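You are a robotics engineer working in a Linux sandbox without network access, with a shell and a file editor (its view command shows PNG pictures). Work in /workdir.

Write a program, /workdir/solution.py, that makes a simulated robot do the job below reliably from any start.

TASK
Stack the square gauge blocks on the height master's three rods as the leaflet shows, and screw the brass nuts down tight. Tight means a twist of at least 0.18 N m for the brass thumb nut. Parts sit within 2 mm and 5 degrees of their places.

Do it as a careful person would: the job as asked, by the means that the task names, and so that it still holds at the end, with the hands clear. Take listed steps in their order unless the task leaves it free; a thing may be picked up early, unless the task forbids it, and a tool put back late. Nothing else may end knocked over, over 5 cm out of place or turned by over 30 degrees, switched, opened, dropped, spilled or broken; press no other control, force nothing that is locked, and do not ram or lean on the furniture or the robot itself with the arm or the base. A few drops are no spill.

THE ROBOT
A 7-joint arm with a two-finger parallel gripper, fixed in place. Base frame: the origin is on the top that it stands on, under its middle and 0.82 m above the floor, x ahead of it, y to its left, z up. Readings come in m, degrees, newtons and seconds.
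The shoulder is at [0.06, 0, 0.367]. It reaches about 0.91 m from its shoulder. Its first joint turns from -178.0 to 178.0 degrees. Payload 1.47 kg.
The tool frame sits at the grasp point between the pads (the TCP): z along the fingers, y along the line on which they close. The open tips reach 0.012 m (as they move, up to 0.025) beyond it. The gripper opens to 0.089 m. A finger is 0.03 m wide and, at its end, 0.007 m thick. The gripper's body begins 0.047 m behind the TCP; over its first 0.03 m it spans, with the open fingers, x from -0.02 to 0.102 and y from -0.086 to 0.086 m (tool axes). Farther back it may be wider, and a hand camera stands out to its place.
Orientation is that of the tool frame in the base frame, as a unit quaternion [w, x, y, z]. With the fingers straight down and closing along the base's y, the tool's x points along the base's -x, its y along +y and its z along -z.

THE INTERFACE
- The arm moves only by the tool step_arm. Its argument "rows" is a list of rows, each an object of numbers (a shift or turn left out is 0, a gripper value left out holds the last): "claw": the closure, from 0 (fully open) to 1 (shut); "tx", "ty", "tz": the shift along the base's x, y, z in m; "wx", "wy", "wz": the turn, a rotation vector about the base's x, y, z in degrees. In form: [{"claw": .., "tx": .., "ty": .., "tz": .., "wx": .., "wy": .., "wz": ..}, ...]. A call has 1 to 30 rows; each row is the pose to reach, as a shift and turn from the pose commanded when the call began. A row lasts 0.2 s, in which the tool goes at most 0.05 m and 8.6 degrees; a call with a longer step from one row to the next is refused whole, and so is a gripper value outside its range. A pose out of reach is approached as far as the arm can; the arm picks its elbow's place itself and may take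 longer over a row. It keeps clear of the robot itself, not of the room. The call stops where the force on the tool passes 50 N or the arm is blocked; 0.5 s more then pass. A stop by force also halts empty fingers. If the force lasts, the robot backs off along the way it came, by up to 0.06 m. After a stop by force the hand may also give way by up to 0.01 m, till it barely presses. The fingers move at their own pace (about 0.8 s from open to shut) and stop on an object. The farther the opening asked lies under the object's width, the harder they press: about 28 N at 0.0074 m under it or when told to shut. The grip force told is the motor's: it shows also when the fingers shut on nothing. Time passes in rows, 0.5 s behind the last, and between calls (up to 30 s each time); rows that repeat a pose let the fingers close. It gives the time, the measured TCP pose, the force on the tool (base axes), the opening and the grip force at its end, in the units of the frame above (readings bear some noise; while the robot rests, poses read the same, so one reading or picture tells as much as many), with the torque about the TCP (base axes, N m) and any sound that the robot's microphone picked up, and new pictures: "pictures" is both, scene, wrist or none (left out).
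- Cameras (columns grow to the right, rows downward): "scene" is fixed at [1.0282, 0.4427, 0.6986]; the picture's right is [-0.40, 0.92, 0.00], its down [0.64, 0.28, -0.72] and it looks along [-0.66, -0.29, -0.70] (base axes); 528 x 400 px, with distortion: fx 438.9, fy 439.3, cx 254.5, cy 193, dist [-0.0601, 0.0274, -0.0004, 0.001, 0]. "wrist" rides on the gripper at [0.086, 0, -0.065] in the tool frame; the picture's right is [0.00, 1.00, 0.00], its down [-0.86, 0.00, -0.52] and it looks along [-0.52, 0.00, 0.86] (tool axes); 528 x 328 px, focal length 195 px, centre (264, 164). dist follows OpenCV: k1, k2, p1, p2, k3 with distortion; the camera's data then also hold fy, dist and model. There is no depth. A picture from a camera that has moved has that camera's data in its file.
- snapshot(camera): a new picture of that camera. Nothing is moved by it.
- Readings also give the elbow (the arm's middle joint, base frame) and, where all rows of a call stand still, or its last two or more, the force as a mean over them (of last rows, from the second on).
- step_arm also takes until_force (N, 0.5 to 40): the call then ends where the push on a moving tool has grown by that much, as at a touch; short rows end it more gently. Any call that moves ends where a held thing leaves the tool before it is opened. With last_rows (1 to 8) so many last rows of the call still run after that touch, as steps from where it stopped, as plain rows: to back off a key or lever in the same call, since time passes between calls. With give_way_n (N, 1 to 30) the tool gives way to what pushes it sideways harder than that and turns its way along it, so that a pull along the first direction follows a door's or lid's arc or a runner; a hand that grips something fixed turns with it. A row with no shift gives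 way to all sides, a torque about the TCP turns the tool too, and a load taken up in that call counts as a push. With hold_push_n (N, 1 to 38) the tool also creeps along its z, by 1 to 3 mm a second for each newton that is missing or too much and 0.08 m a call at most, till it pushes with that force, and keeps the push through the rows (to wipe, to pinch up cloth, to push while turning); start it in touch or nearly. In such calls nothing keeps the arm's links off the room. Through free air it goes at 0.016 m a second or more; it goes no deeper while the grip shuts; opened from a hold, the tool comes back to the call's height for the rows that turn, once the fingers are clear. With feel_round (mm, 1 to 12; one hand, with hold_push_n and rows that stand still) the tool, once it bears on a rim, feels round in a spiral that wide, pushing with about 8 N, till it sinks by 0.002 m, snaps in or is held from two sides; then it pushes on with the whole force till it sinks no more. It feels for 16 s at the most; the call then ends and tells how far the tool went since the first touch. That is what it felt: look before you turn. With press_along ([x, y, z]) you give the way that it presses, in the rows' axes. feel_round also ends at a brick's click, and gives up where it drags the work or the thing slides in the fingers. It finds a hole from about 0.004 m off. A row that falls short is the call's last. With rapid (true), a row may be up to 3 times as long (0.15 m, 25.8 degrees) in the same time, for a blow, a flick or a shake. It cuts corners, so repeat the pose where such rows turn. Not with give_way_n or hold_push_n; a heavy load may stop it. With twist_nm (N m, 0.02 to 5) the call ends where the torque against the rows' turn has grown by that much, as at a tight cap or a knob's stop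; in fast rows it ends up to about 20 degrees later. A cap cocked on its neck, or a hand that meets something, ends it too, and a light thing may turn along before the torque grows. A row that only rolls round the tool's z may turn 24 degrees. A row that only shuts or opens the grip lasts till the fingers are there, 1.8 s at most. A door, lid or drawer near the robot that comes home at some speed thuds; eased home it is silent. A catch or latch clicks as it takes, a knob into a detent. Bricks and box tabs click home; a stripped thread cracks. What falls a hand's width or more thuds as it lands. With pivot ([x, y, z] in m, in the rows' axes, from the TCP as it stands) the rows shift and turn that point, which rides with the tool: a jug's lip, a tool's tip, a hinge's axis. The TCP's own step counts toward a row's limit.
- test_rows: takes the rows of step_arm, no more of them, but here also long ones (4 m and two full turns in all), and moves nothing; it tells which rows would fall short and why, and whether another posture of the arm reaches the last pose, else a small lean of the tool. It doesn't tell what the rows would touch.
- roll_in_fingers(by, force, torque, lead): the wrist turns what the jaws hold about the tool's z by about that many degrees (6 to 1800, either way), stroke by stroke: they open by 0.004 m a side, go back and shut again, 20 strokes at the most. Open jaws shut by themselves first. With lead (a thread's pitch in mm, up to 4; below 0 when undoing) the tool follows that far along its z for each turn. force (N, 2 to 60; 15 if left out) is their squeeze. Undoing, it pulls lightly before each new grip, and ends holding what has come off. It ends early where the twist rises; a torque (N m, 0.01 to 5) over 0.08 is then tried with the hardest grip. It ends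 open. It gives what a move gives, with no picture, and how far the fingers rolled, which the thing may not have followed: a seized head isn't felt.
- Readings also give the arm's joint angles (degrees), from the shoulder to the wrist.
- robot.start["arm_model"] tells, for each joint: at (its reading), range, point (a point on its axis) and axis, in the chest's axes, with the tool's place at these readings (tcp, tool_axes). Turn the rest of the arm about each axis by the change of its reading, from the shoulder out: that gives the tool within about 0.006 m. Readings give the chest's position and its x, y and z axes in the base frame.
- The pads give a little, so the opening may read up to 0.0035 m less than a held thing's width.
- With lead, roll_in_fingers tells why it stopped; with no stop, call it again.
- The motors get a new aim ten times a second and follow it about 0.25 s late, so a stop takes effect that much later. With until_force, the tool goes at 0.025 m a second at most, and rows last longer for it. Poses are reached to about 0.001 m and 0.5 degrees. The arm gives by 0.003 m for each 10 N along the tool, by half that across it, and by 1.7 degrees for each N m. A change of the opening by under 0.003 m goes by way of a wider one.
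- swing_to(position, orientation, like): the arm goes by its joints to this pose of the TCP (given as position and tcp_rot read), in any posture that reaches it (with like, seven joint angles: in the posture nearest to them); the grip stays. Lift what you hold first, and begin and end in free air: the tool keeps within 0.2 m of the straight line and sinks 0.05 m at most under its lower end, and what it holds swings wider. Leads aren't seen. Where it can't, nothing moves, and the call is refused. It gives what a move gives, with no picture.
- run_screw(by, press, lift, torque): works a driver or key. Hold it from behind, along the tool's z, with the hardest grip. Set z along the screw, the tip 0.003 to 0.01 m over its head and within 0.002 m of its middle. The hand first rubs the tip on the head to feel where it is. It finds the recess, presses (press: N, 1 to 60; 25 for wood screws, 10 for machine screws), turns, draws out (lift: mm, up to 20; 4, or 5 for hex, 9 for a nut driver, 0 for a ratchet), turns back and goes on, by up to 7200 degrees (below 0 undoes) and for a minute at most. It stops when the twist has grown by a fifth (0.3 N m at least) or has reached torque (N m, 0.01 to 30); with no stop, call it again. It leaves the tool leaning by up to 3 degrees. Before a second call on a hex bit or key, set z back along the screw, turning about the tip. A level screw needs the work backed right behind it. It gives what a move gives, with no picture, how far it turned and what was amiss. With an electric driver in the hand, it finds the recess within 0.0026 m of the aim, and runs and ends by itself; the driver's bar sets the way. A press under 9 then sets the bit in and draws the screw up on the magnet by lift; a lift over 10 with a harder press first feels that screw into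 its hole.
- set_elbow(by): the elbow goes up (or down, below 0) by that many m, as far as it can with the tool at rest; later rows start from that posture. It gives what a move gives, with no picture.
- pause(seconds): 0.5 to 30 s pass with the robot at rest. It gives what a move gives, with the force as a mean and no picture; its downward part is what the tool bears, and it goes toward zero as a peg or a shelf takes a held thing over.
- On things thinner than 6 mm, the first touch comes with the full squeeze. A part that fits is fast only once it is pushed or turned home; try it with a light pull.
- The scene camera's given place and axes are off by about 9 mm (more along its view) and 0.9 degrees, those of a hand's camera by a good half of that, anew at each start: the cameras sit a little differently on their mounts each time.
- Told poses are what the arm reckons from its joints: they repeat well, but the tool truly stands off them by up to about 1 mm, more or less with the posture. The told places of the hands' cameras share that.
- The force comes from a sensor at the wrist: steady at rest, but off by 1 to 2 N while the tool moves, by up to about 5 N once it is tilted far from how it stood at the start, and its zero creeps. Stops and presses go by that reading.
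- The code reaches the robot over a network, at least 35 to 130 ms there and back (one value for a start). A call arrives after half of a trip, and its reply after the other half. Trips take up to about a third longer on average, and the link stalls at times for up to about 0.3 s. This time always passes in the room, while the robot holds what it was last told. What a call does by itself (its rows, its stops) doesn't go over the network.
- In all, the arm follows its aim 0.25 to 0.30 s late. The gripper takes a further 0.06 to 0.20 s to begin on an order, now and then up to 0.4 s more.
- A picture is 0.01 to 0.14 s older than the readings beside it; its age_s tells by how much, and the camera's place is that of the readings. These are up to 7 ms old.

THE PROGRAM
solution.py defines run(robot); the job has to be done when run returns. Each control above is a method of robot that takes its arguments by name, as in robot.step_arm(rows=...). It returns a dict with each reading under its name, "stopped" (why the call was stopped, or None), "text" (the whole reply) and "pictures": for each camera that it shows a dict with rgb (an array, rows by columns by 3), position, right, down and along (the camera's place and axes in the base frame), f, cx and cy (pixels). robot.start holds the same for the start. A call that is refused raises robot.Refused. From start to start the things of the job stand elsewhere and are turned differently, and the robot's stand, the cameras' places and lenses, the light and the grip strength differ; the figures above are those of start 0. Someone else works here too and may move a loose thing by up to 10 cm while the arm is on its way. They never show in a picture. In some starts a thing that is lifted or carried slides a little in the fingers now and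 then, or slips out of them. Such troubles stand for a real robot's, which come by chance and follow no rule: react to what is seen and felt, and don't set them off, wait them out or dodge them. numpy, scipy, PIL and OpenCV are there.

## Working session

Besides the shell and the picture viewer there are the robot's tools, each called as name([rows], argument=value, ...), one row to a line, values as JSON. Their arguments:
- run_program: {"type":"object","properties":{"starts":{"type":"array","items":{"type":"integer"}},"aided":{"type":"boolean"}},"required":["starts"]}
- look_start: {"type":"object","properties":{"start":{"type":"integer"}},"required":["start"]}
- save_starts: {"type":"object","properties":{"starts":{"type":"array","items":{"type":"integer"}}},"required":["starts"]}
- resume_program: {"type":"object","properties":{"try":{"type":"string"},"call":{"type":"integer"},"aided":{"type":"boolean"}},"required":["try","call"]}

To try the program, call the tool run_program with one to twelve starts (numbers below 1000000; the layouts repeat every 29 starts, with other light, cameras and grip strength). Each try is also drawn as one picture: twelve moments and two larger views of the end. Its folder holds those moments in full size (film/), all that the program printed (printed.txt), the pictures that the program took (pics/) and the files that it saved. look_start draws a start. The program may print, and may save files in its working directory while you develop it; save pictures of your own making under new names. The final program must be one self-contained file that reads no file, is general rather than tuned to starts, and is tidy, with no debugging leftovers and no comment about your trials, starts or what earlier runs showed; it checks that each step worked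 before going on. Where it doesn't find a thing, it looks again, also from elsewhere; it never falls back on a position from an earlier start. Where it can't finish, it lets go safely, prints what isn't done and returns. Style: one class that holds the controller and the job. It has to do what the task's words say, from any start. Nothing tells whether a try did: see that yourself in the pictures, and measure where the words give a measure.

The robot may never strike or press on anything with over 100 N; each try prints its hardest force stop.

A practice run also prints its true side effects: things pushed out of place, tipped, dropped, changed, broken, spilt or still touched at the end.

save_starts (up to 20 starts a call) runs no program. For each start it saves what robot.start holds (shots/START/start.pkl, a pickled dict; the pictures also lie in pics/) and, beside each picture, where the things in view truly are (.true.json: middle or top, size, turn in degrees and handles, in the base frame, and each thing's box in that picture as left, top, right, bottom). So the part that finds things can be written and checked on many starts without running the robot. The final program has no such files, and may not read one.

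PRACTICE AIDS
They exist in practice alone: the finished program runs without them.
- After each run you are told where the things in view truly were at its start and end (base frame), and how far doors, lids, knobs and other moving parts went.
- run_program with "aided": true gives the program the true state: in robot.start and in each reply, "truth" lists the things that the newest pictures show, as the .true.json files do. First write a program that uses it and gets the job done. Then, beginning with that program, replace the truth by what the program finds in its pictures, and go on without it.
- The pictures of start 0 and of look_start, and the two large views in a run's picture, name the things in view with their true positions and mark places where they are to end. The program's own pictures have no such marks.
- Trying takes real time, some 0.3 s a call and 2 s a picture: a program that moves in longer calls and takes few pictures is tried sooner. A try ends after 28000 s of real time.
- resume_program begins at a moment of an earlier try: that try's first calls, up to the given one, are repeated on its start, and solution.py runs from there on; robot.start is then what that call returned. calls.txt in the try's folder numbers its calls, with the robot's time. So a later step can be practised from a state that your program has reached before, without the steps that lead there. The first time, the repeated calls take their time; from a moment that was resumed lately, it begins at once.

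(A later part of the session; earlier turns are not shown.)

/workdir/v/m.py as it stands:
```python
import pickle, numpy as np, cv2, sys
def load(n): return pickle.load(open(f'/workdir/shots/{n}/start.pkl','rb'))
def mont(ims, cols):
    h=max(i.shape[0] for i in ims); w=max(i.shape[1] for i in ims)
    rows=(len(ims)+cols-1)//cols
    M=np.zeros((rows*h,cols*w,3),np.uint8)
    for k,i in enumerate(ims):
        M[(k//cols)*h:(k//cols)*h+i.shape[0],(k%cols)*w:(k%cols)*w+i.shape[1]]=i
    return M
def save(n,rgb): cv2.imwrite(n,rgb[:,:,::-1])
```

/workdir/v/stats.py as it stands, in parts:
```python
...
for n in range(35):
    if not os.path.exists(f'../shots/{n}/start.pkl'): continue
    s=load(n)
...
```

View /workdir/runs/003_start4/pics/000_scene.png

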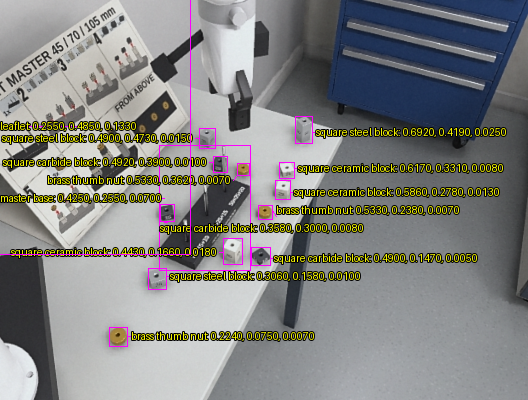

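View /workdir/v/b.png

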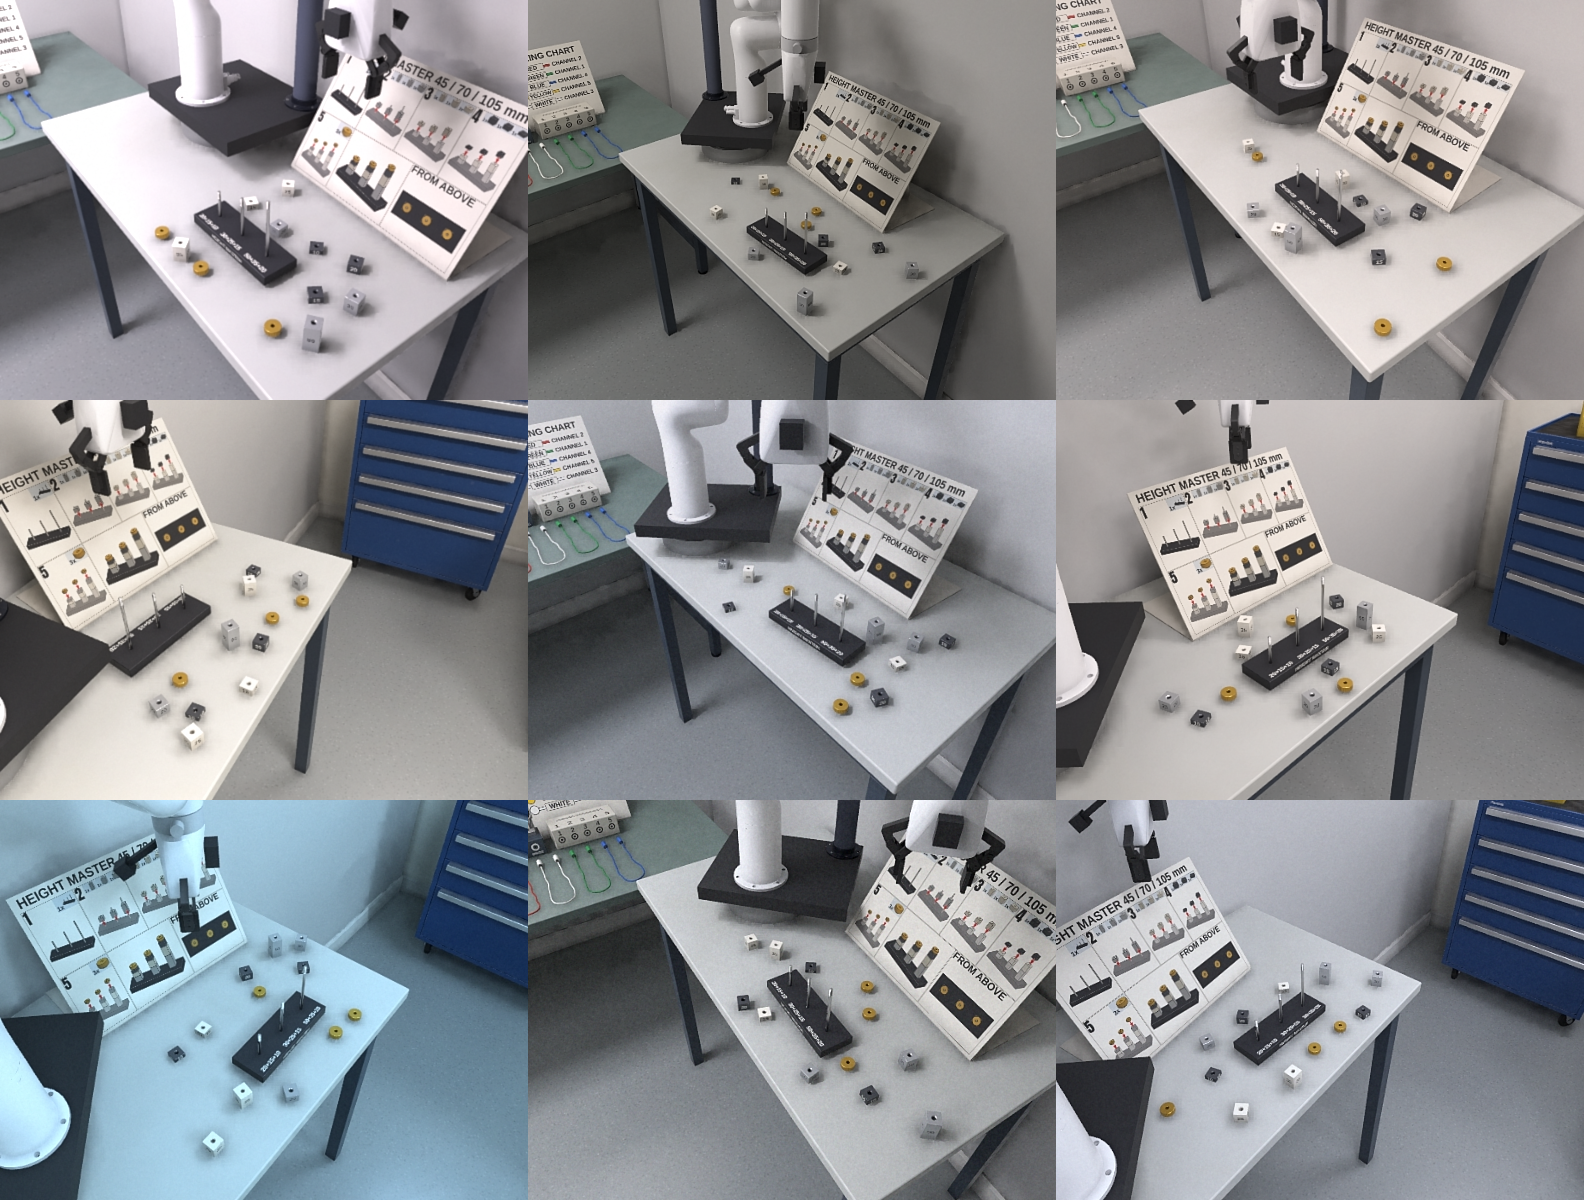

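View /workdir/v/c.png

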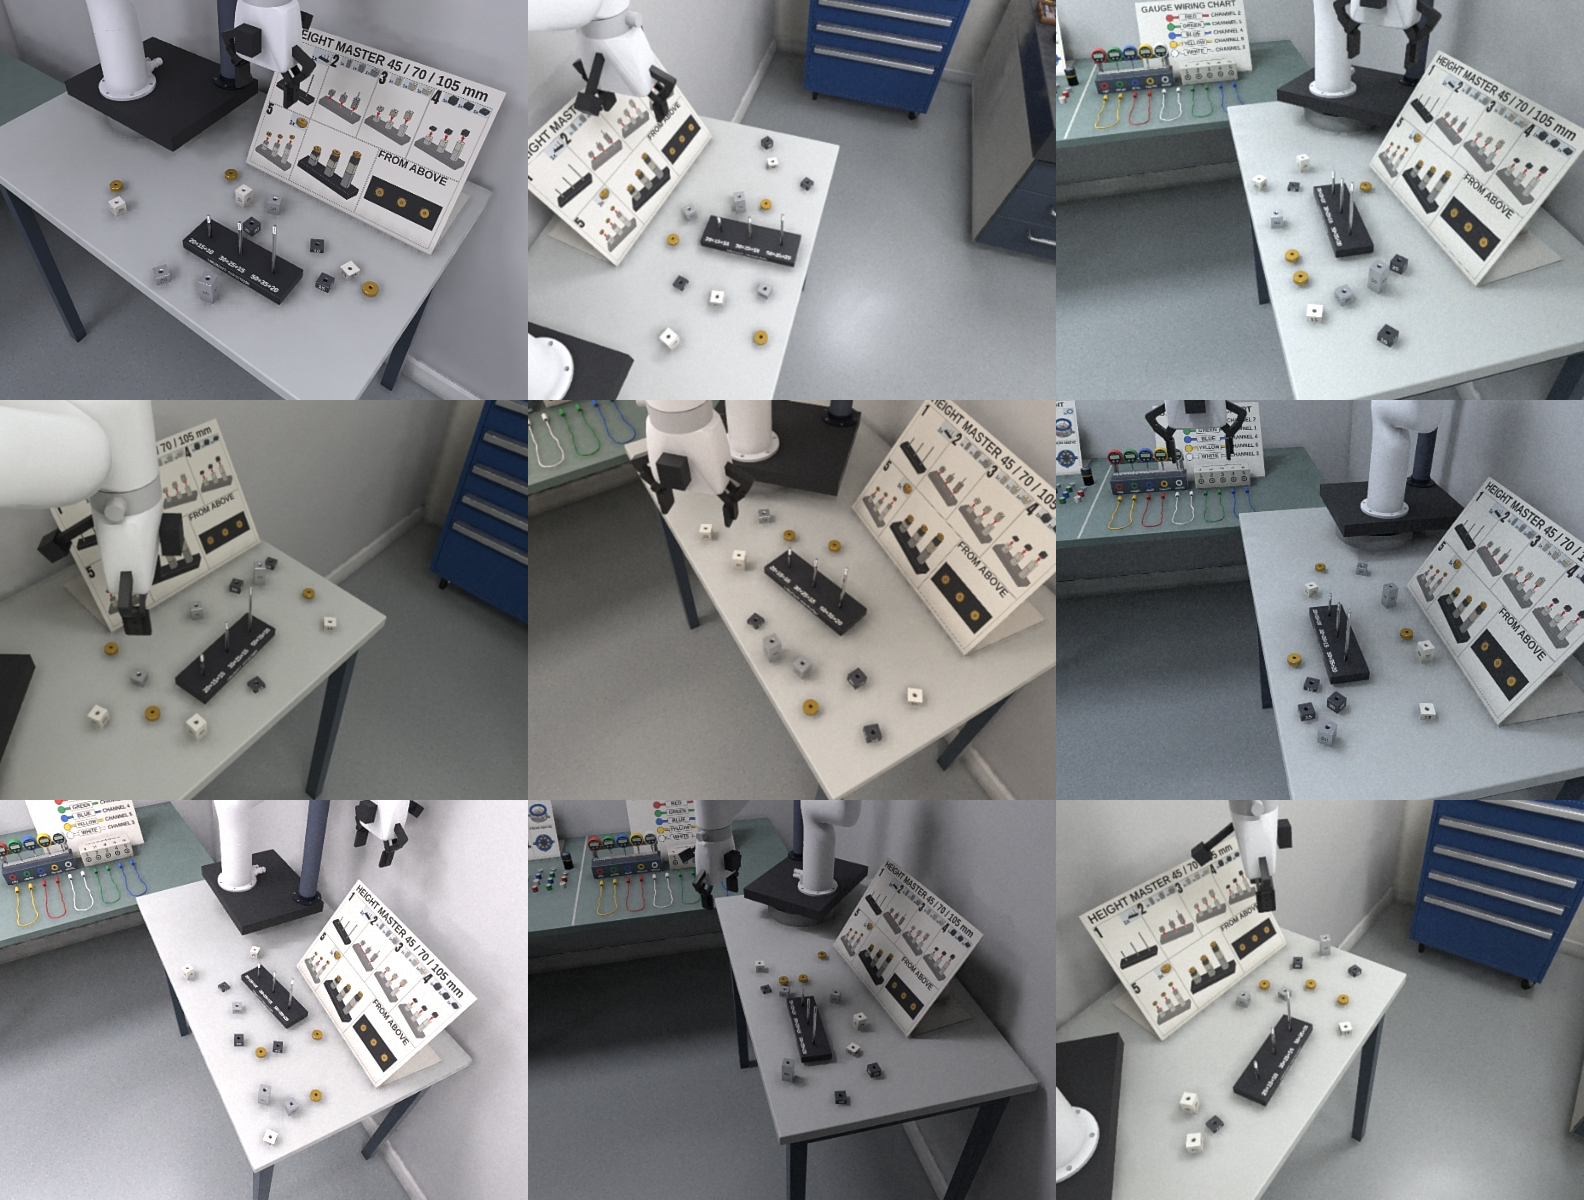

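```bash
cd /workdir/v; cat > plot.py <<'E'
from m import *
import json, os
ims=[]
for n in range(35):
    if not os.path.exists(f'../shots/{n}/start.pkl'): continue
    T={}
    for c in ['scene','wrist']:
        for t in json.load(open(f'../shots/{n}/pics/000_{c}.true.json'))['things']:
            T[(t['name'],tuple(t['centre']))]=t
    T=list(T.values())
    im=np.full((260,260,3),255,np.uint8)
    def px(p): return (int(130-p[1]*155),int(200-p[0]*220*155/220))
    cv2.circle(im,px([0.06,0]),int(0.716*155),(200,200,255),1)
    cv2.circle(im,px([0.06,0]),int(0.2*155),(200,200,255),1)
    cv2.circle(im,px([0.06,0]),3,(0,0,0),-1)
    for t in T:
        a=np.radians(t['yaw']); Rm=np.array([[np.cos(a),-np.sin(a)],[np.sin(a),np.cos(a)]])
        c=np.array([[1,1],[1,-1],[-1,-1],[-1,1]])*np.array(t['size'][:2])/2@Rm.T+t['centre'][:2]
        cv2.polylines(im,[np.array([px(p) for p in c])],True,(0,0,0) if 'nut' not in t['name'] else (200,150,0),1)
        if 'block' not in t['name'] and 'nut' not in t['name'] and 'master' not in t['name']: print(n,t)
    P=[t for t in T if 'block' in t['name'] or 'nut' in t['name']]
    r=sorted([(round(float(np.hypot(t['centre'][0]-.06,t['centre'][1])),3),t['centre']) for t in P])
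    print(n,r[:2],[x[0] for x in r[-3:]])
    cv2.putText(im,str(n),(5,20),0,0.6,(255,0,0))
    ims.append(im)
save('a.png',mont(ims,7))
E
python3 plot.py
```

```text
0 [(0.195, [0.255, 0.003, 0.013]), (0.208, [0.251, 0.083, 0.018])] [0.643, 0.711, 0.724]
1 [(0.299, [0.266, -0.217, 0.01]), (0.353, [0.354, -0.196, 0.007])] [0.695, 0.737, 0.781]
2 {'name': 'leaflet', 'centre': [0.453, 0.103, 0.133], 'size': [0.42, 0.193, 0.265], 'yaw': -1.0, 'tilt': 0, 'foot_top_z': [0.0, 0.265], 'box': [339, 0, 528, 328]}
2 [(0.17, [0.219, -0.059, 0.007]), (0.227, [0.235, -0.145, 0.007])] [0.595, 0.649, 0.655]
3 {'name': 'leaflet', 'centre': [0.178, 0.431, 0.133], 'size': [0.42, 0.193, 0.265], 'yaw': 45.0, 'tilt': 0, 'foot_top_z': [0.0, 0.265], 'box': [306, 0, 528, 84]}
3 [(0.17, [0.225, 0.042, 0.007]), (0.275, [0.271, 0.177, 0.005])] [0.69, 0.72, 0.766]
4 {'name': 'leaflet', 'centre': [0.255, 0.485, 0.133], 'size': [0.42, 0.193, 0.265], 'yaw': 43.0, 'tilt': 0, 'foot_top_z': [0.0, 0.265], 'box': [395, 0, 528, 110]}
4 [(0.18, [0.224, 0.075, 0.007]), (0.292, [0.306, 0.158, 0.01])] [0.639, 0.648, 0.758]
5 [(0.103, [0.163, -0.009, 0.01]), (0.176, [0.185, 0.124, 0.007])] [0.57, 0.606, 0.65]
6 [(0.236, [0.296, 0.0, 0.013]), (0.285, [0.339, 0.056, 0.007])] [0.62, 0.665, 0.715]
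7 {'name': 'leaflet', 'centre': [0.468, -0.209, 0.133], 'size': [0.42, 0.193, 0.265], 'yaw': -44.0, 'tilt': 0, 'foot_top_z': [0.0, 0.265], 'box': [141, 0, 499, 292]}
7 [(0.224, [0.002, -0.216, 0.005]), (0.258, [0.048, -0.258, 0.007])] [0.571, 0.629, 0.684]
8 {'name': 'leaflet', 'centre': [0.431, -0.181, 0.133], 'size': [0.42, 0.193, 0.265], 'yaw': -53.0, 'tilt': 0, 'foot_top_z': [0.0, 0.265], 'box': [227, 97, 528, 328]}
8 [(0.215, [0.15, -0.195, 0.007]), (0.325, [0.268, -0.25, 0.007])] [0.716, 0.72, 0.726]
9 {'name': 'leaflet', 'centre': [-0.031, 0.451, 0.133], 'size': [0.42, 0.193, 0.265], 'yaw': 89.0, 'tilt': 0, 'foot_top_z': [0.0, 0.265]}
9 [(0.213, [0.166, 0.185, 0.007]), (0.221, [0.217, 0.155, 0.013])] [0.565, 0.592, 0.622]
10 {'name': 'leaflet', 'centre': [-0.1, 0.454, 0.133], 'size': [0.42, 0.193, 0.265], 'yaw': 88.0, 'tilt': 0, 'foot_top_z': [0.0, 0.265], 'box': [51, 0, 528, 83]}
10 [(0.312, [0.056, 0.312, 0.013]), (0.315, [0.143, 0.304, 0.008])] [0.618, 0.619, 0.656]
11 {'name': 'leaflet', 'centre': [0.387, -0.189, 0.133], 'size': [0.42, 0.193, 0.265], 'yaw': -49.0, 'tilt': 0, 'foot_top_z': [0.0, 0.265], 'box': [262, 66, 528, 328]}
11 [(0.216, [0.043, -0.215, 0.005]), (0.24, [0.127, -0.23, 0.018])] [0.628, 0.715, 0.723]
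12 {'name': 'leaflet', 'centre': [0.37, 0.073, 0.133], 'size': [0.42, 0.193, 0.265], 'yaw': 3.0, 'tilt': 0, 'foot_top_z': [0.0, 0.265], 'box': [369, 0, 528, 328]}
12 [(0.231, [0.135, -0.218, 0.013]), (0.254, [0.183, -0.222, 0.007])] [0.574, 0.628, 0.717]
13 {'name': 'leaflet', 'centre': [-0.078, 0.494, 0.133], 'size': [0.42, 0.193, 0.265], 'yaw': 79.0, 'tilt': 0, 'foot_top_z': [0.0, 0.265], 'box': [197, 0, 528, 79]}
13 [(0.267, [0.227, 0.208, 0.01]), (0.307, [0.306, 0.183, 0.013])] [0.616, 0.616, 0.652]
14 [(0.137, [0.154, 0.099, 0.01]), (0.226, [0.206, 0.172, 0.018])] [0.656, 0.681, 0.698]
15 {'name': 'leaflet', 'centre': [0.294, 0.444, 0.133], 'size': [0.42, 0.193, 0.265], 'yaw': 46.0, 'tilt': 0, 'foot_top_z': [0.0, 0.265], 'box': [185, 0, 528, 236]}
15 [(0.154, [0.205, 0.051, 0.01]), (0.202, [0.261, 0.016, 0.005])] [0.56, 0.56, 0.562]
16 {'name': 'leaflet', 'centre': [0.2, 0.428, 0.133], 'size': [0.42, 0.193, 0.265], 'yaw': 39.0, 'tilt': 0, 'foot_top_z': [0.0, 0.265], 'box': [254, 0, 528, 196]}
16 [(0.265, [0.325, -0.008, 0.013]), (0.271, [0.262, 0.18, 0.005])] [0.611, 0.612, 0.667]
17 {'name': 'leaflet', 'centre': [0.183, 0.426, 0.133], 'size': [0.42, 0.193, 0.265], 'yaw': 43.0, 'tilt': 0, 'foot_top_z': [0.0, 0.265], 'box': [220, 0, 528, 140]}
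17 [(0.135, [0.194, 0.012, 0.013]), (0.17, [0.212, 0.076, 0.018])] [0.537, 0.564, 0.662]
18 {'name': 'leaflet', 'centre': [0.108, 0.464, 0.133], 'size': [0.42, 0.193, 0.265], 'yaw': 53.0, 'tilt': 0, 'foot_top_z': [0.0, 0.265], 'box': [92, 0, 469, 205]}
18 [(0.193, [0.154, 0.169, 0.007]), (0.271, [0.288, 0.146, 0.013])] [0.626, 0.663, 0.735]
19 {'name': 'leaflet', 'centre': [-0.083, 0.51, 0.133], 'size': [0.42, 0.193, 0.265], 'yaw': 91.0, 'tilt': 0, 'foot_top_z': [0.0, 0.265], 'box': [146, 0, 528, 58]}
19 [(0.23, [0.239, 0.145, 0.007]), (0.294, [0.278, 0.197, 0.013])] [0.617, 0.63, 0.678]
20 {'name': 'leaflet', 'centre': [0.533, 0.086, 0.133], 'size': [0.42, 0.193, 0.265], 'yaw': -8.0, 'tilt': 0, 'foot_top_z': [0.0, 0.265], 'box': [265, 0, 528, 317]}
20 [(0.211, [0.2, -0.158, 0.018]), (0.286, [0.316, -0.127, 0.005])] [0.658, 0.662, 0.707]
22 {'name': 'leaflet', 'centre': [0.28, 0.413, 0.133], 'size': [0.42, 0.193, 0.265], 'yaw': 51.0, 'tilt': 0, 'foot_top_z': [0.0, 0.265], 'box': [243, 0, 528, 130]}
22 [(0.26, [0.313, 0.062, 0.018]), (0.34, [0.315, 0.225, 0.007])] [0.655, 0.693, 0.736]
23 [(0.244, [0.248, 0.155, 0.013]), (0.323, [0.338, 0.165, 0.007])] [0.715, 0.737, 0.749]
25 [(0.138, [0.181, 0.066, 0.01]), (0.207, [0.263, -0.038, 0.013])] [0.595, 0.636, 0.663]
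26 [(0.173, [0.202, -0.098, 0.01]), (0.228, [0.174, -0.197, 0.007])] [0.609, 0.642, 0.68]
27 {'name': 'leaflet', 'centre': [-0.066, 0.553, 0.133], 'size': [0.42, 0.193, 0.265], 'yaw': 87.0, 'tilt': 0, 'foot_top_z': [0.0, 0.265], 'box': [241, 73, 528, 173]}
27 [(0.248, [0.109, 0.243, 0.013]), (0.354, [0.319, 0.242, 0.018])] [0.725, 0.74, 0.798]
28 [(0.242, [0.191, -0.204, 0.007]), (0.348, [0.068, -0.348, 0.013])] [0.693, 0.706, 0.761]
29 {'name': 'leaflet', 'centre': [0.299, 0.467, 0.133], 'size': [0.42, 0.193, 0.265], 'yaw': 39.0, 'tilt': 0, 'foot_top_z': [0.0, 0.265], 'box': [296, 0, 528, 151]}
29 [(0.195, [0.255, 0.004, 0.013]), (0.208, [0.251, 0.083, 0.018])] [0.642, 0.711, 0.725]
31 [(0.17, [0.219, -0.059, 0.007]), (0.227, [0.235, -0.145, 0.007])] [0.595, 0.649, 0.655]
32 {'name': 'leaflet', 'centre': [0.178, 0.431, 0.133], 'size': [0.42, 0.193, 0.265], 'yaw': 45.0, 'tilt': 0, 'foot_top_z': [0.0, 0.265], 'box': [110, 0, 420, 269]}
32 [(0.17, [0.225, 0.042, 0.007]), (0.275, [0.271, 0.177, 0.005])] [0.69, 0.72, 0.766]
33 [(0.18, [0.224, 0.075, 0.007]), (0.292, [0.306, 0.158, 0.01])] [0.639, 0.648, 0.758]
34 [(0.103, [0.163, -0.009, 0.01]), (0.176, [0.185, 0.124, 0.007])] [0.57, 0.606, 0.65]
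```

View /workdir/v/a.png

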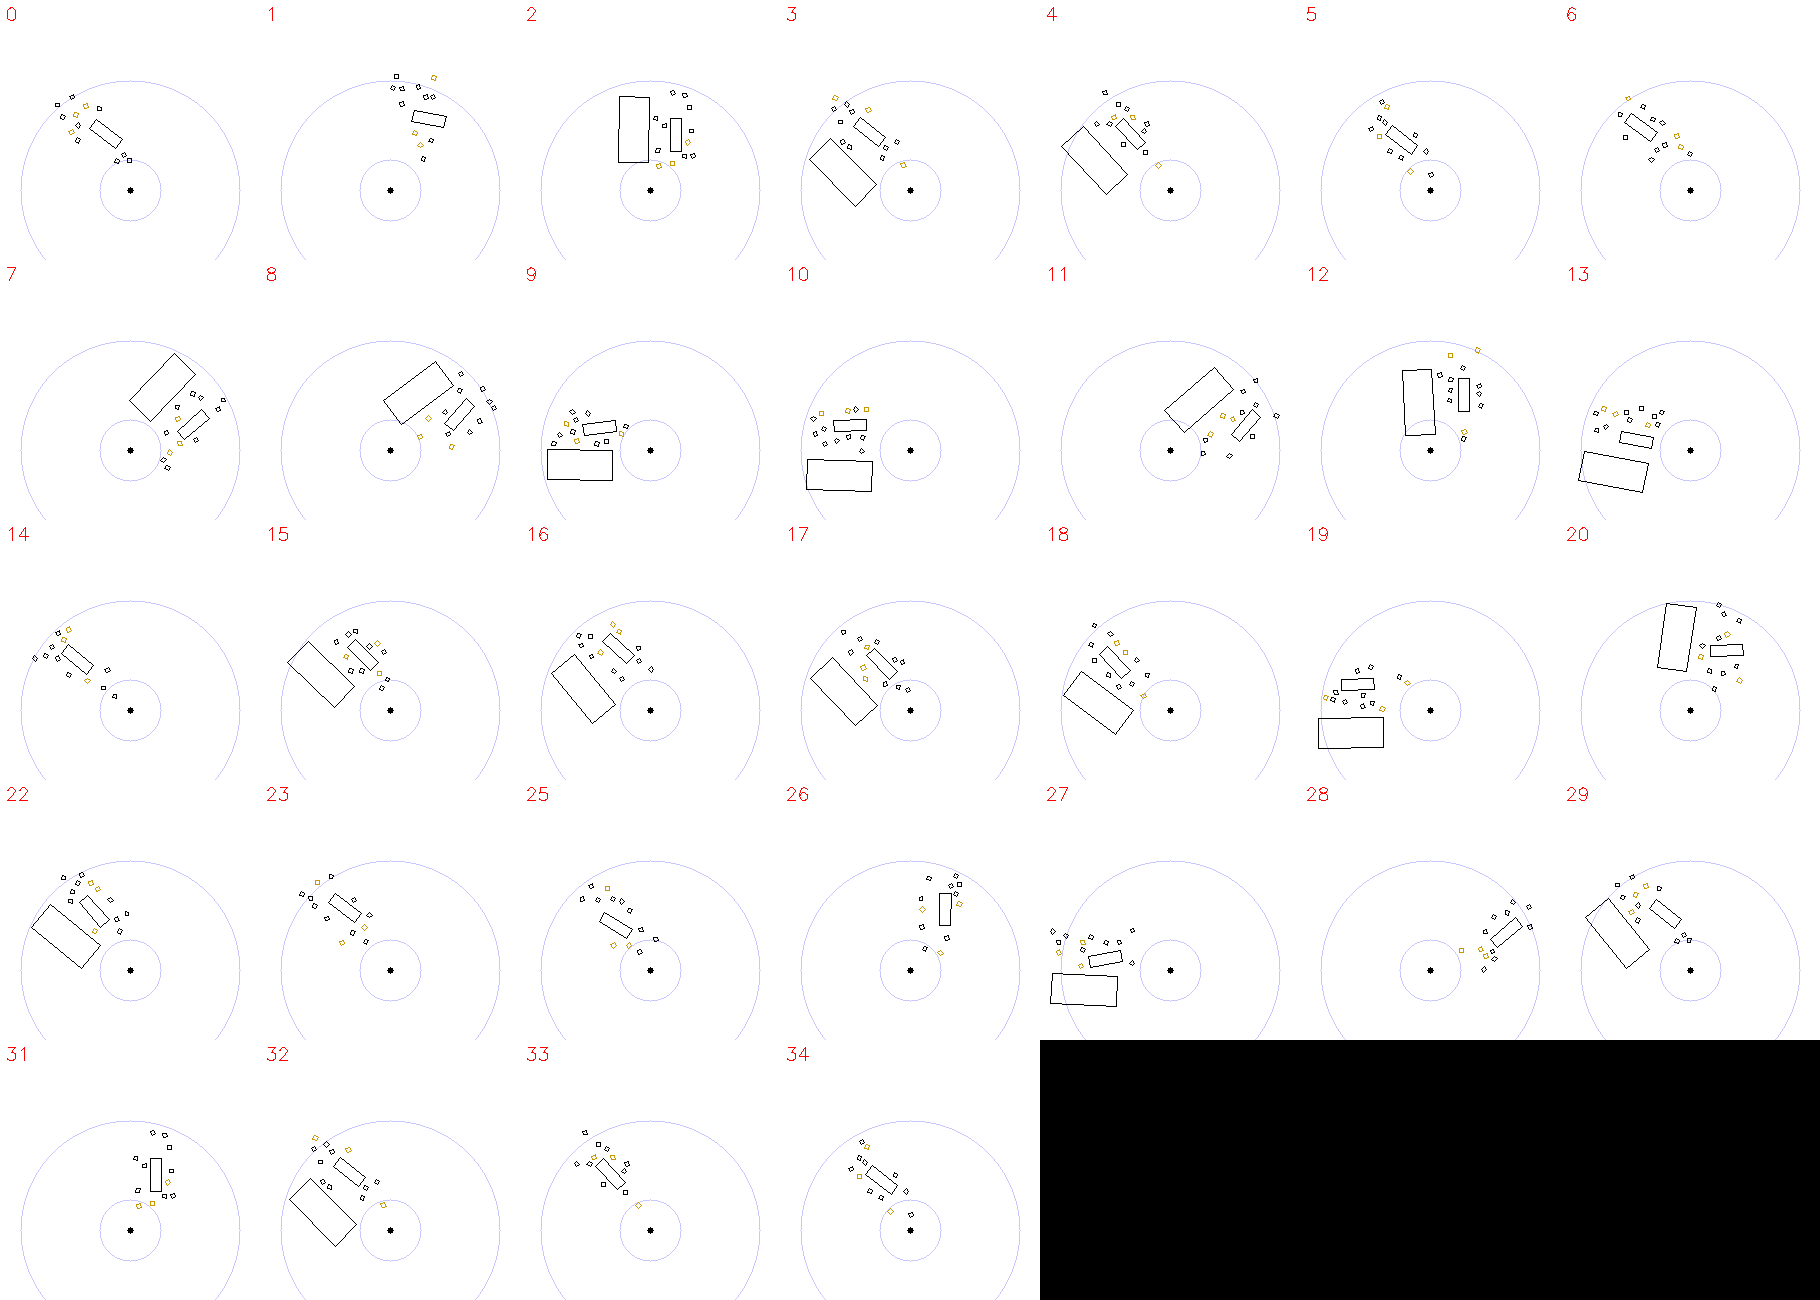

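```bash
cd /workdir/v; cat >> m.py <<'E'
import json
def truth(n):
    T={}
    for c in ['scene','wrist']:
        for t in json.load(open(f'/workdir/shots/{n}/pics/000_{c}.true.json'))['things']:
            T[(t['name'],tuple(t['centre']))]=t
    return list(T.values())
def proj(c,P):
    P=np.atleast_2d(np.array(P,float))-np.array(c['position'])
    x=P@np.array(c['right']);y=P@np.array(c['down']);z=P@np.array(c['along'])
    x=x/z;y=y/z
    if c.get('dist') is not None:
        k1,k2,p1,p2,k3=c['dist']; r2=x*x+y*y; g=1+k1*r2+k2*r2*r2+k3*r2**3
        x,y=x*g+2*p1*x*y+p2*(r2+2*x*x),y*g+p1*(r2+2*y*y)+2*p2*x*y
    return np.c_[c['f']*x+c['cx'],c.get('fy',c['f'])*y+c['cy']]
E
python3 -c "
from m import *
ims=[]
for n in [34,14,17,15]:
    s=load(n);c=s['pictures']['scene']
    im=cv2.resize(c['rgb'],None,fx=1.7,fy=1.7,interpolation=cv2.INTER_CUBIC)
    for x in np.arange(-.2,.21,.1):
        for z,col in [(0.1,(255,0,0))]:
            for P in ([[x,-.2,z],[x,.2,z]],[[-.2,x,z],[.2,x,z]]):
                p=(proj(c,P)*1.7).astype(int); cv2.line(im,tuple(p[0]),tuple(p[1]),col,1)
    p=(proj(c,[[0,0,.1],[.06,0,.1]])*1.7).astype(int); cv2.line(im,tuple(p[0]),tuple(p[1]),(0,255,0),2)
    for t in truth(n):
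        p=(proj(c,t['centre'])*1.7).astype(int)[0]; cv2.circle(im,tuple(p),3,(0,0,255),-1)
    ims.append(im)
save('a.png',mont(ims,2))
"; python3 -c "
import pickle
for n in [5,14,1,27]:
    s=pickle.load(open(f'/workdir/shots/{n}/start.pkl','rb'));print(n,s['arm_model']['point'][:2],s['chest position'],s['arm_model']['range'],s['joint angles'])
"
```

```text
5 [[0.06, 0.0, 0.0], [0.06, 0.0, 0.0]] [0.0001, -0.0, 0.3669] [[-175.0, 175.0], [-116.0, 118.0], [-175.0, 175.0], [-3.0, 181.0], [-175.0, 175.0], [-95.0, 178.0], [-175.0, 175.0]] [86.8, -30.9, -71.7, 133.9, -33.8, 61.4, -144.4]
14 [[0.06, 0.0, 0.0], [0.06, 0.0, 0.0]] [0.0, -0.0001, 0.3671] [[-175.0, 175.0], [-116.0, 118.0], [-175.0, 175.0], [-3.0, 181.0], [-175.0, 175.0], [-95.0, 178.0], [-175.0, 175.0]] [31.1, 2.4, 7.1, 111.4, -0.3, 66.2, -141.7]
1 [[0.06, 0.0, 0.0], [0.06, 0.0, 0.0]] [-0.0001, -0.0, 0.367] [[-175.0, 175.0], [-116.0, 118.0], [-175.0, 175.0], [-3.0, 181.0], [-175.0, 175.0], [-95.0, 178.0], [-175.0, 175.0]] [-55.1, -9.1, 3.8, 125.0, 0.7, 64.1, 128.4]
27 [[0.06, 0.0, 0.0], [0.06, 0.0, 0.0]] [-0.0001, 0.0001, 0.3669] [[-175.0, 175.0], [-116.0, 118.0], [-175.0, 175.0], [-3.0, 181.0], [-175.0, 175.0], [-95.0, 178.0], [-175.0, 175.0]] [117.7, -11.3, -0.2, 124.3, 0.0, 67.0, -62.6]
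```

View /workdir/v/a.png

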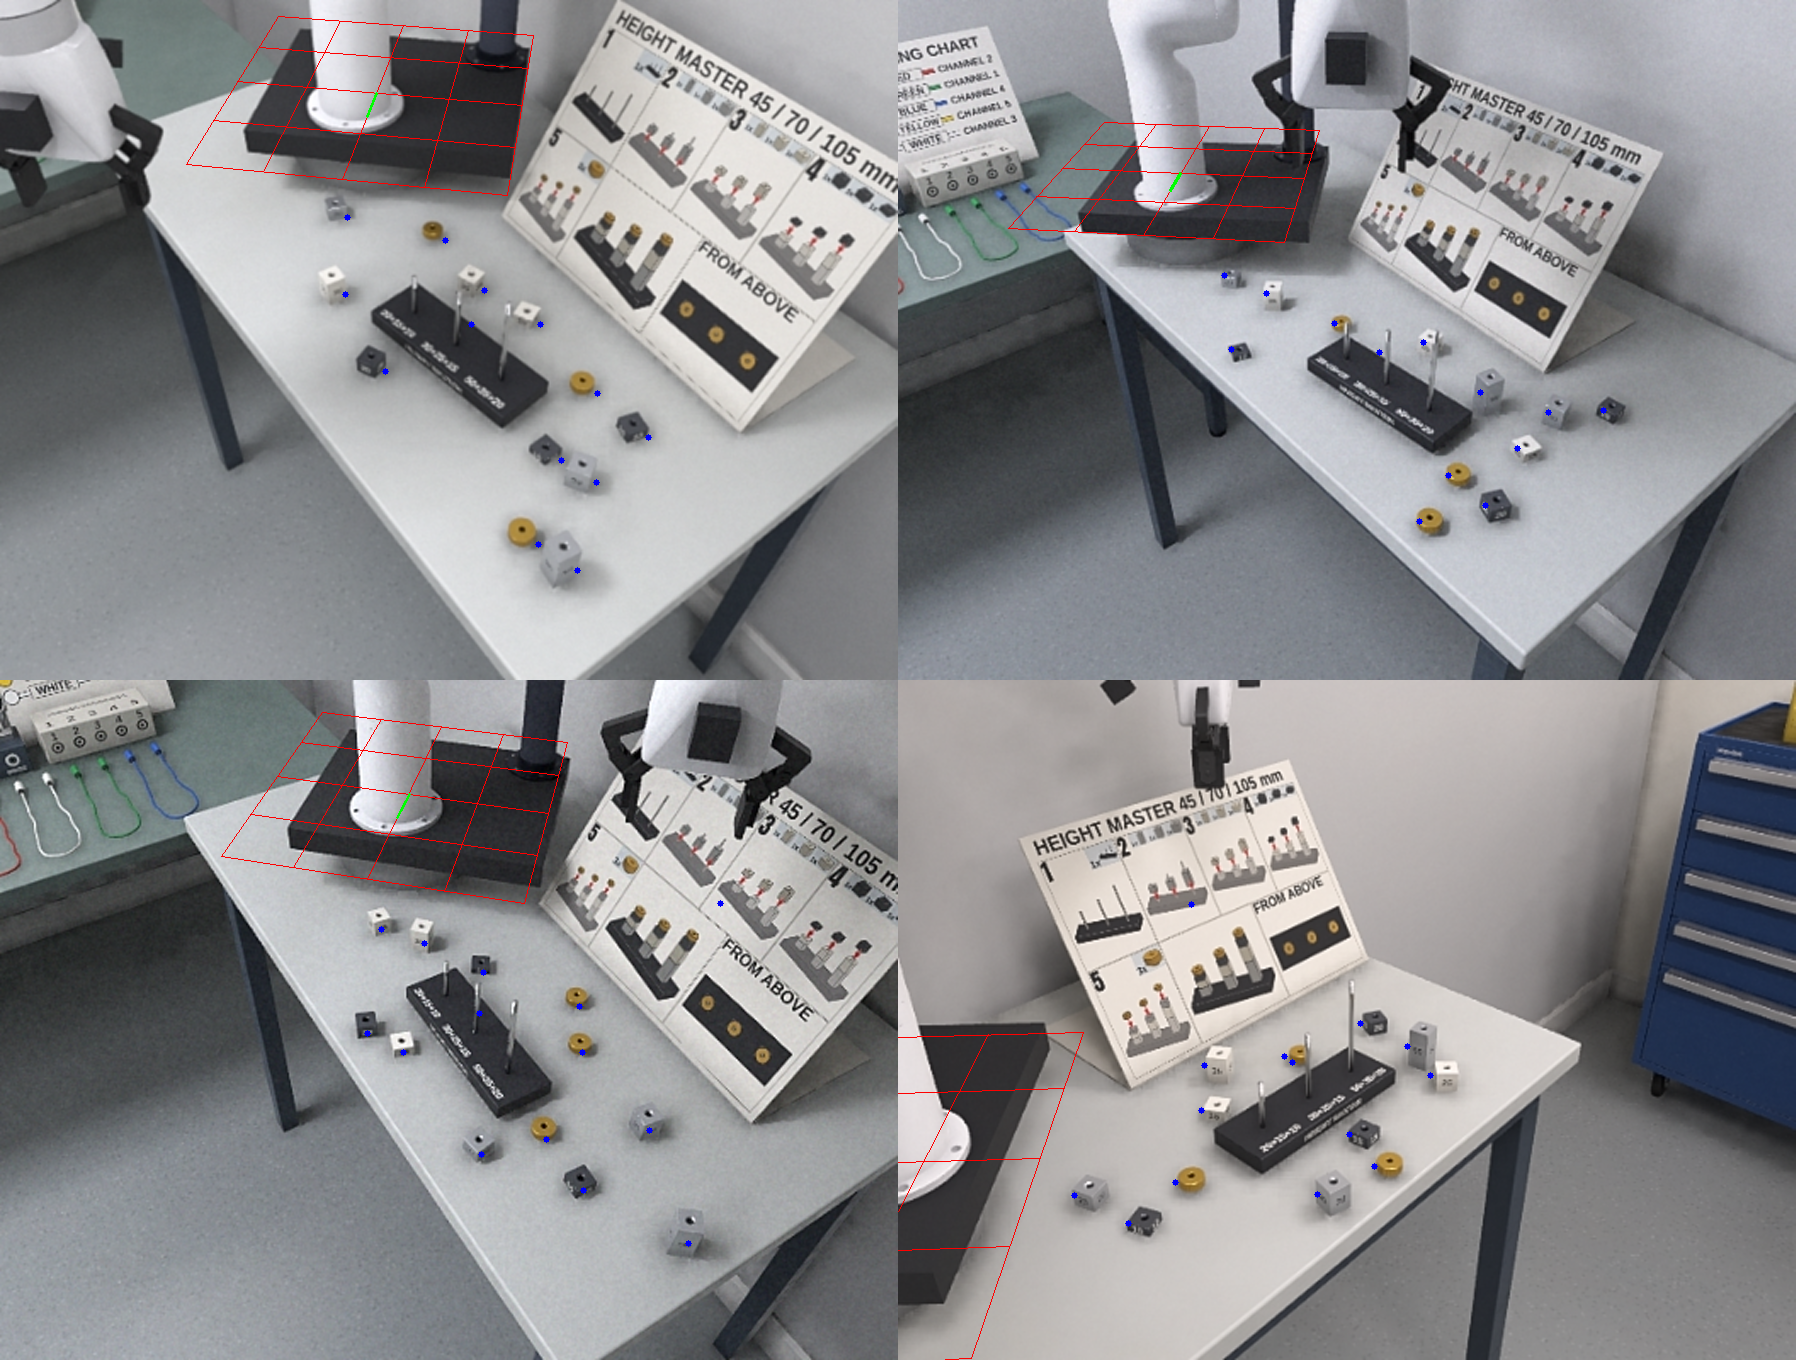

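```bash
mkdir -p /workdir/dev; cd /workdir/dev; cat > common.py <<'E'
import numpy as np, cv2, pickle, os, time
from scipy.spatial.transform import Rotation as Rot
np.set_printoptions(precision=4,suppress=True,linewidth=200)
def qmat(q): return Rot.from_quat([q[1],q[2],q[3],q[0]]).as_matrix()
def down(yaw,tilt=0.):
    """tool x points along heading yaw (deg); tilt>0 leans fingers toward tool +x"""
    a=np.radians(yaw); x=np.array([np.cos(a),np.sin(a),0]); z=np.array([0,0,-1.]); y=np.cross(z,x)
    return np.c_[x,y,z]@Rot.from_euler('y',tilt,degrees=True).as_matrix()
class B:
    def __init__(s,robot):
        s.r=robot; s.up(robot.start); s.log=[]
    def up(s,o):
        s.o=o; s.p=np.array(o['position']); s.R=qmat(o['tcp_rot']); return o
    def move(s,p=None,R=None,claw=None,step=0.04,turn=8,pics=None,**k):
        p=s.p if p is None else np.array(p,float); R=s.R if R is None else R
        while True:
            d=p-s.p; w=Rot.from_matrix(R@s.R.T).as_rotvec(degrees=True)
            n=int(max(1,np.ceil(np.linalg.norm(d)/step),np.ceil(np.linalg.norm(w)/turn)))
            rows=[]
            for i in range(1,min(n,30)+1):
                f=i/n; r=dict(zip(['tx','ty','tz','wx','wy','wz'],map(float,np.r_[d*f,w*f])))
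                if claw is not None: r['claw']=claw
                rows.append(r)
            kk=dict(k)
            if pics and n<=30: kk['pictures']=pics
            o=s.up(s.r.step_arm(rows=rows,**kk))
            if n<=30 or o['stopped']: break
        if o['stopped']: print('STOPPED',o['stopped'])
        return o
    def swing(s,p,R,like=None):
        q=Rot.from_matrix(R).as_quat(); k={} if like is None else dict(like=list(map(float,like)))
        return s.up(s.r.swing_to(position=list(map(float,p)),orientation=[float(q[3]),*map(float,q[:3])],**k))
    def snap(s,cam,tag=''):
        o=s.r.snapshot(camera=cam); s.log.append(dict(tag=tag,cam=cam,p=s.p.copy(),R=s.R.copy(),pic=o['pictures'][cam],truth=o.get('truth'),gap=s.o['finger_gap'],q=s.o['joint angles'])); return o
    def dump(s): pickle.dump(s.log,open('log.pkl','wb'))
    def show(s,tag=''):
        o=s.o; print(tag,'t',o['time'],'p',s.p,'F',o['wrist_force'],'M',o['moment'],'gap',o['finger_gap'],o['finger_force'],'q',o['joint angles'],o['stopped'])
E
cat > e1.py <<'E'
def run(robot):
    b=B(robot)
    print(os.getcwd(),os.listdir('.'),os.path.exists('/workdir/dev'),[a for a in dir(robot) if a[0]!='_'])
    T=robot.start['truth']; print(T)
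    L=[t for t in T if t['name']=='leaflet'][0]
    a=np.radians(L['yaw']); u=np.array([np.cos(a),np.sin(a),0]); v=np.array([-np.sin(a),np.cos(a),0]); c=np.array(L['centre'])
    yaw=L['yaw']-90
    t0=time.time()
    o=b.move(c*[1,1,0]-v*0.17+[0,0,0.3],down(yaw,-25)); print(o['text']); print(time.time()-t0)
    for du,dv,z in [(-0.11,-0.075,0.235),(0,-0.075,0.235),(0.11,-0.075,0.235),(0.11,-0.14,0.13),(0,-0.14,0.16),(-0.11,-0.14,0.16)]:
        o=b.move(c*[1,1,0]+u*du+v*dv+[0,0,z],down(yaw,-25)); b.show()
        t0=time.time(); o=b.snap('wrist'); print(time.time()-t0)
    print(o['text'],o.keys())
    b.move(b.p+[0,0,0.1])
    sc=robot.start['pictures']['scene']
    P=np.array([0.62,0.3,0.25])
    b.move(P,down(-90)); b.show(); b.snap('scene')
    b.move(P,down(-45)); b.show(); b.snap('scene')
    b.move(P,down(0)); b.show(); b.snap('scene')
    for cl in [0.2,0.4,0.5,0.6,0.7,0.8,1.0]:
        b.move(claw=cl); b.show(cl); b.snap('scene');b.snap('wrist')
    b.dump()
E
cat common.py e1.py > ../solution.py
```

```text
(no output)
```

run_program(starts=[3], aided=true)

```text
start 3: the program ran to its end; ended at 24 s after 41 calls; force stops 0; side effects: none; picture: runs/004_start3/film.png
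truly, at the start (base frame, m): master base middle [0.439, 0.261, 0.07], turned 52.0 degrees; square steel block middle [0.335, 0.156, 0.01], turned 155.0 degrees; square ceramic block middle [0.503, 0.449, 0.008], turned 3.0 degrees; square carbide block middle [0.271, 0.177, 0.005], turned -13.0 degrees; square steel block middle [0.341, 0.39, 0.015], turned -101.0 degrees; square ceramic block middle [0.372, 0.083, 0.013], turned -37.0 degrees; square carbide block middle [0.616, 0.408, 0.008], turned 52.0 degrees; square steel block middle [0.568, 0.372, 0.025], turned -68.0 degrees; square ceramic block middle [0.376, 0.434, 0.018], turned 28.0 degrees; square carbide block middle [0.587, 0.49, 0.01], turned 34.0 degrees; brass thumb nut middle [0.225, 0.042, 0.007], turned -163.0 degrees; brass thumb nut middle [0.656, 0.481, 0.007], turned -22.0 degrees; brass thumb nut middle [0.582, 0.269, 0.007], turned -62.0 degrees; leaflet middle [0.178, 0.431, 0.133], turned 45.0 degrees
truly, at the end (base frame, m): master base middle [0.439, 0.261, 0.07], turned 52.0 degrees; square steel block middle [0.335, 0.156, 0.01], turned 155.0 degrees; square ceramic block middle [0.503, 0.449, 0.008], turned 3.0 degrees; square carbide block middle [0.271, 0.177, 0.005], turned -13.0 degrees; square steel block middle [0.341, 0.39, 0.015], turned -101.0 degrees; square ceramic block middle [0.372, 0.083, 0.013], turned -37.0 degrees; square carbide block middle [0.616, 0.408, 0.008], turned 52.0 degrees; square steel block middle [0.568, 0.372, 0.025], turned -68.0 degrees; square ceramic block middle [0.376, 0.434, 0.018], turned 28.0 degrees; square carbide block middle [0.587, 0.49, 0.01], turned 34.0 degrees; brass thumb nut middle [0.225, 0.042, 0.007], turned -163.0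 degrees; brass thumb nut middle [0.656, 0.481, 0.007], turned -22.0 degrees; brass thumb nut middle [0.582, 0.269, 0.007], turned -62.0 degrees; leaflet middle [0.178, 0.431, 0.133], turned 45.0 degrees
.8 p [0.3247 0.3169 0.3058] F [0.2, -0.2, 0.1] M [0.02, 0.03, 0.01] gap 0.0888 0.0 q [-22.9, 118.1, 129.9, 130.2, -82.0, 117.9, -175.3] None
1.3894033432006836
 t 6.7 p [0.3218 0.3188 0.3046] F [-0.1, 0.1, 0.2] M [-0.02, -0.02, 0.0] gap 0.0888 0.1 q [-22.7, 118.1, 129.7, 130.4, -82.0, 117.7, -175.4] None
0.6843366622924805
 t 7.6 p [0.3205 0.3214 0.3049] F [0.1, 0.0, 0.1] M [0.0, 0.0, 0.0] gap 0.0888 0.0 q [-22.3, 117.9, 129.5, 130.3, -82.1, 117.4, -175.1] None
0.7224743366241455
 t 8.6 p [0.3204 0.3225 0.3038] F [0.4, 0.3, 0.1] M [-0.04, 0.05, 0.03] gap 0.0888 0.0 q [-22.3, 118.0, 129.3, 130.3, -82.3, 117.3, -175.2] None
0.8374137878417969
 t 9.5 p [0.3192 0.3223 0.3029] F [0.1, 0.0, 0.4] M [-0.01, 0.0, 0.01] gap 0.0888 0.1 q [-22.1, 117.6, 129.2, 130.0, -82.1, 117.6, -175.4] None
0.9826831817626953
 t 10.4 p [0.3161 0.322  0.3017] F [-0.1, 0.1, -0.2] M [0.0, -0.01, 0.0] gap 0.0888 0.1 q [-22.3, 117.8, 129.0, 130.6, -82.0, 117.5, -175.0] None
0.832348108291626
taken dict_keys(['stopped', 'text', 'taken', 'truth', 'pictures'])
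 t 12.8 p [0.3686 0.3187 0.3748] F [-0.2, 0.3, -0.5] M [-0.02, -0.01, 0.0] gap 0.0888 0.0 q [1.8, 116.0, 154.3, 113.6, -89.6, 140.7, -175.6] None
 t 13.7 p [0.369  0.3183 0.3753] F [0.0, 0.1, 0.1] M [-0.02, 0.0, 0.0] gap 0.0888 0.0 q [1.8, 115.6, 154.2, 113.4, -89.6, 140.9, -175.4] None
 t 14.7 p [0.369  0.3183 0.3753] F [0.2, 0.1, -0.1] M [-0.01, 0.03, 0.01] gap 0.0888 0.2 q [1.8, 115.6, 154.2, 113.4, -89.6, 140.9, -175.4] None
0.2 t 16.0 p [0.369  0.3183 0.3752] F [0.1, 0.2, 0.2] M [-0.02, 0.01, 0.01] gap 0.0708 0.0 q [1.8, 115.6, 154.2, 113.4, -89.6, 140.9, -175.4] None
0.4 t 17.4 p [0.369  0.3183 0.3752] F [0.2, 0.1, 0.1] M [-0.01, 0.02, 0.01] gap 0.0528 0.0 q [1.7, 115.6, 154.2, 113.4, -89.6, 140.9, -175.4] None
0.5 t 18.6 p [0.369  0.3183 0.3751] F [0.1, 0.3, 0.4] M [-0.06, 0.0, 0.01] gap 0.0439 0.0 q [1.7, 115.6, 154.2, 113.4, -89.6, 140.9, -175.4] None
0.6 t 20.0 p [0.369  0.3183 0.3751] F [0.5, 0.3, 0.3] M [-0.05, 0.06, 0.02] gap 0.036 0.1 q [1.7, 115.6, 154.2, 113.4, -89.6, 140.9, -175.4] None
0.7 t 21.2 p [0.369  0.3183 0.375 ] F [0.4, 0.3, 0.4] M [-0.05, 0.05, 0.02] gap 0.0269 0.1 q [1.7, 115.6, 154.2, 113.4, -89.6, 140.9, -175.4] None
0.8 t 22.7 p [0.369  0.3183 0.375 ] F [0.6, 0.2, 0.4] M [-0.04, 0.07, 0.02] gap 0.018 0.0 q [1.7, 115.6, 154.2, 113.4, -89.6, 140.9, -175.4] None
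1.0 t 24.1 p [0.369  0.3183 0.375 ] F [0.3, 0.2, 0.3] M [-0.04, 0.03, 0.01] gap 0.0 22.6 q [1.7, 115.6, 154.2, 113.4, -89.6, 140.9, -175.4] None
```

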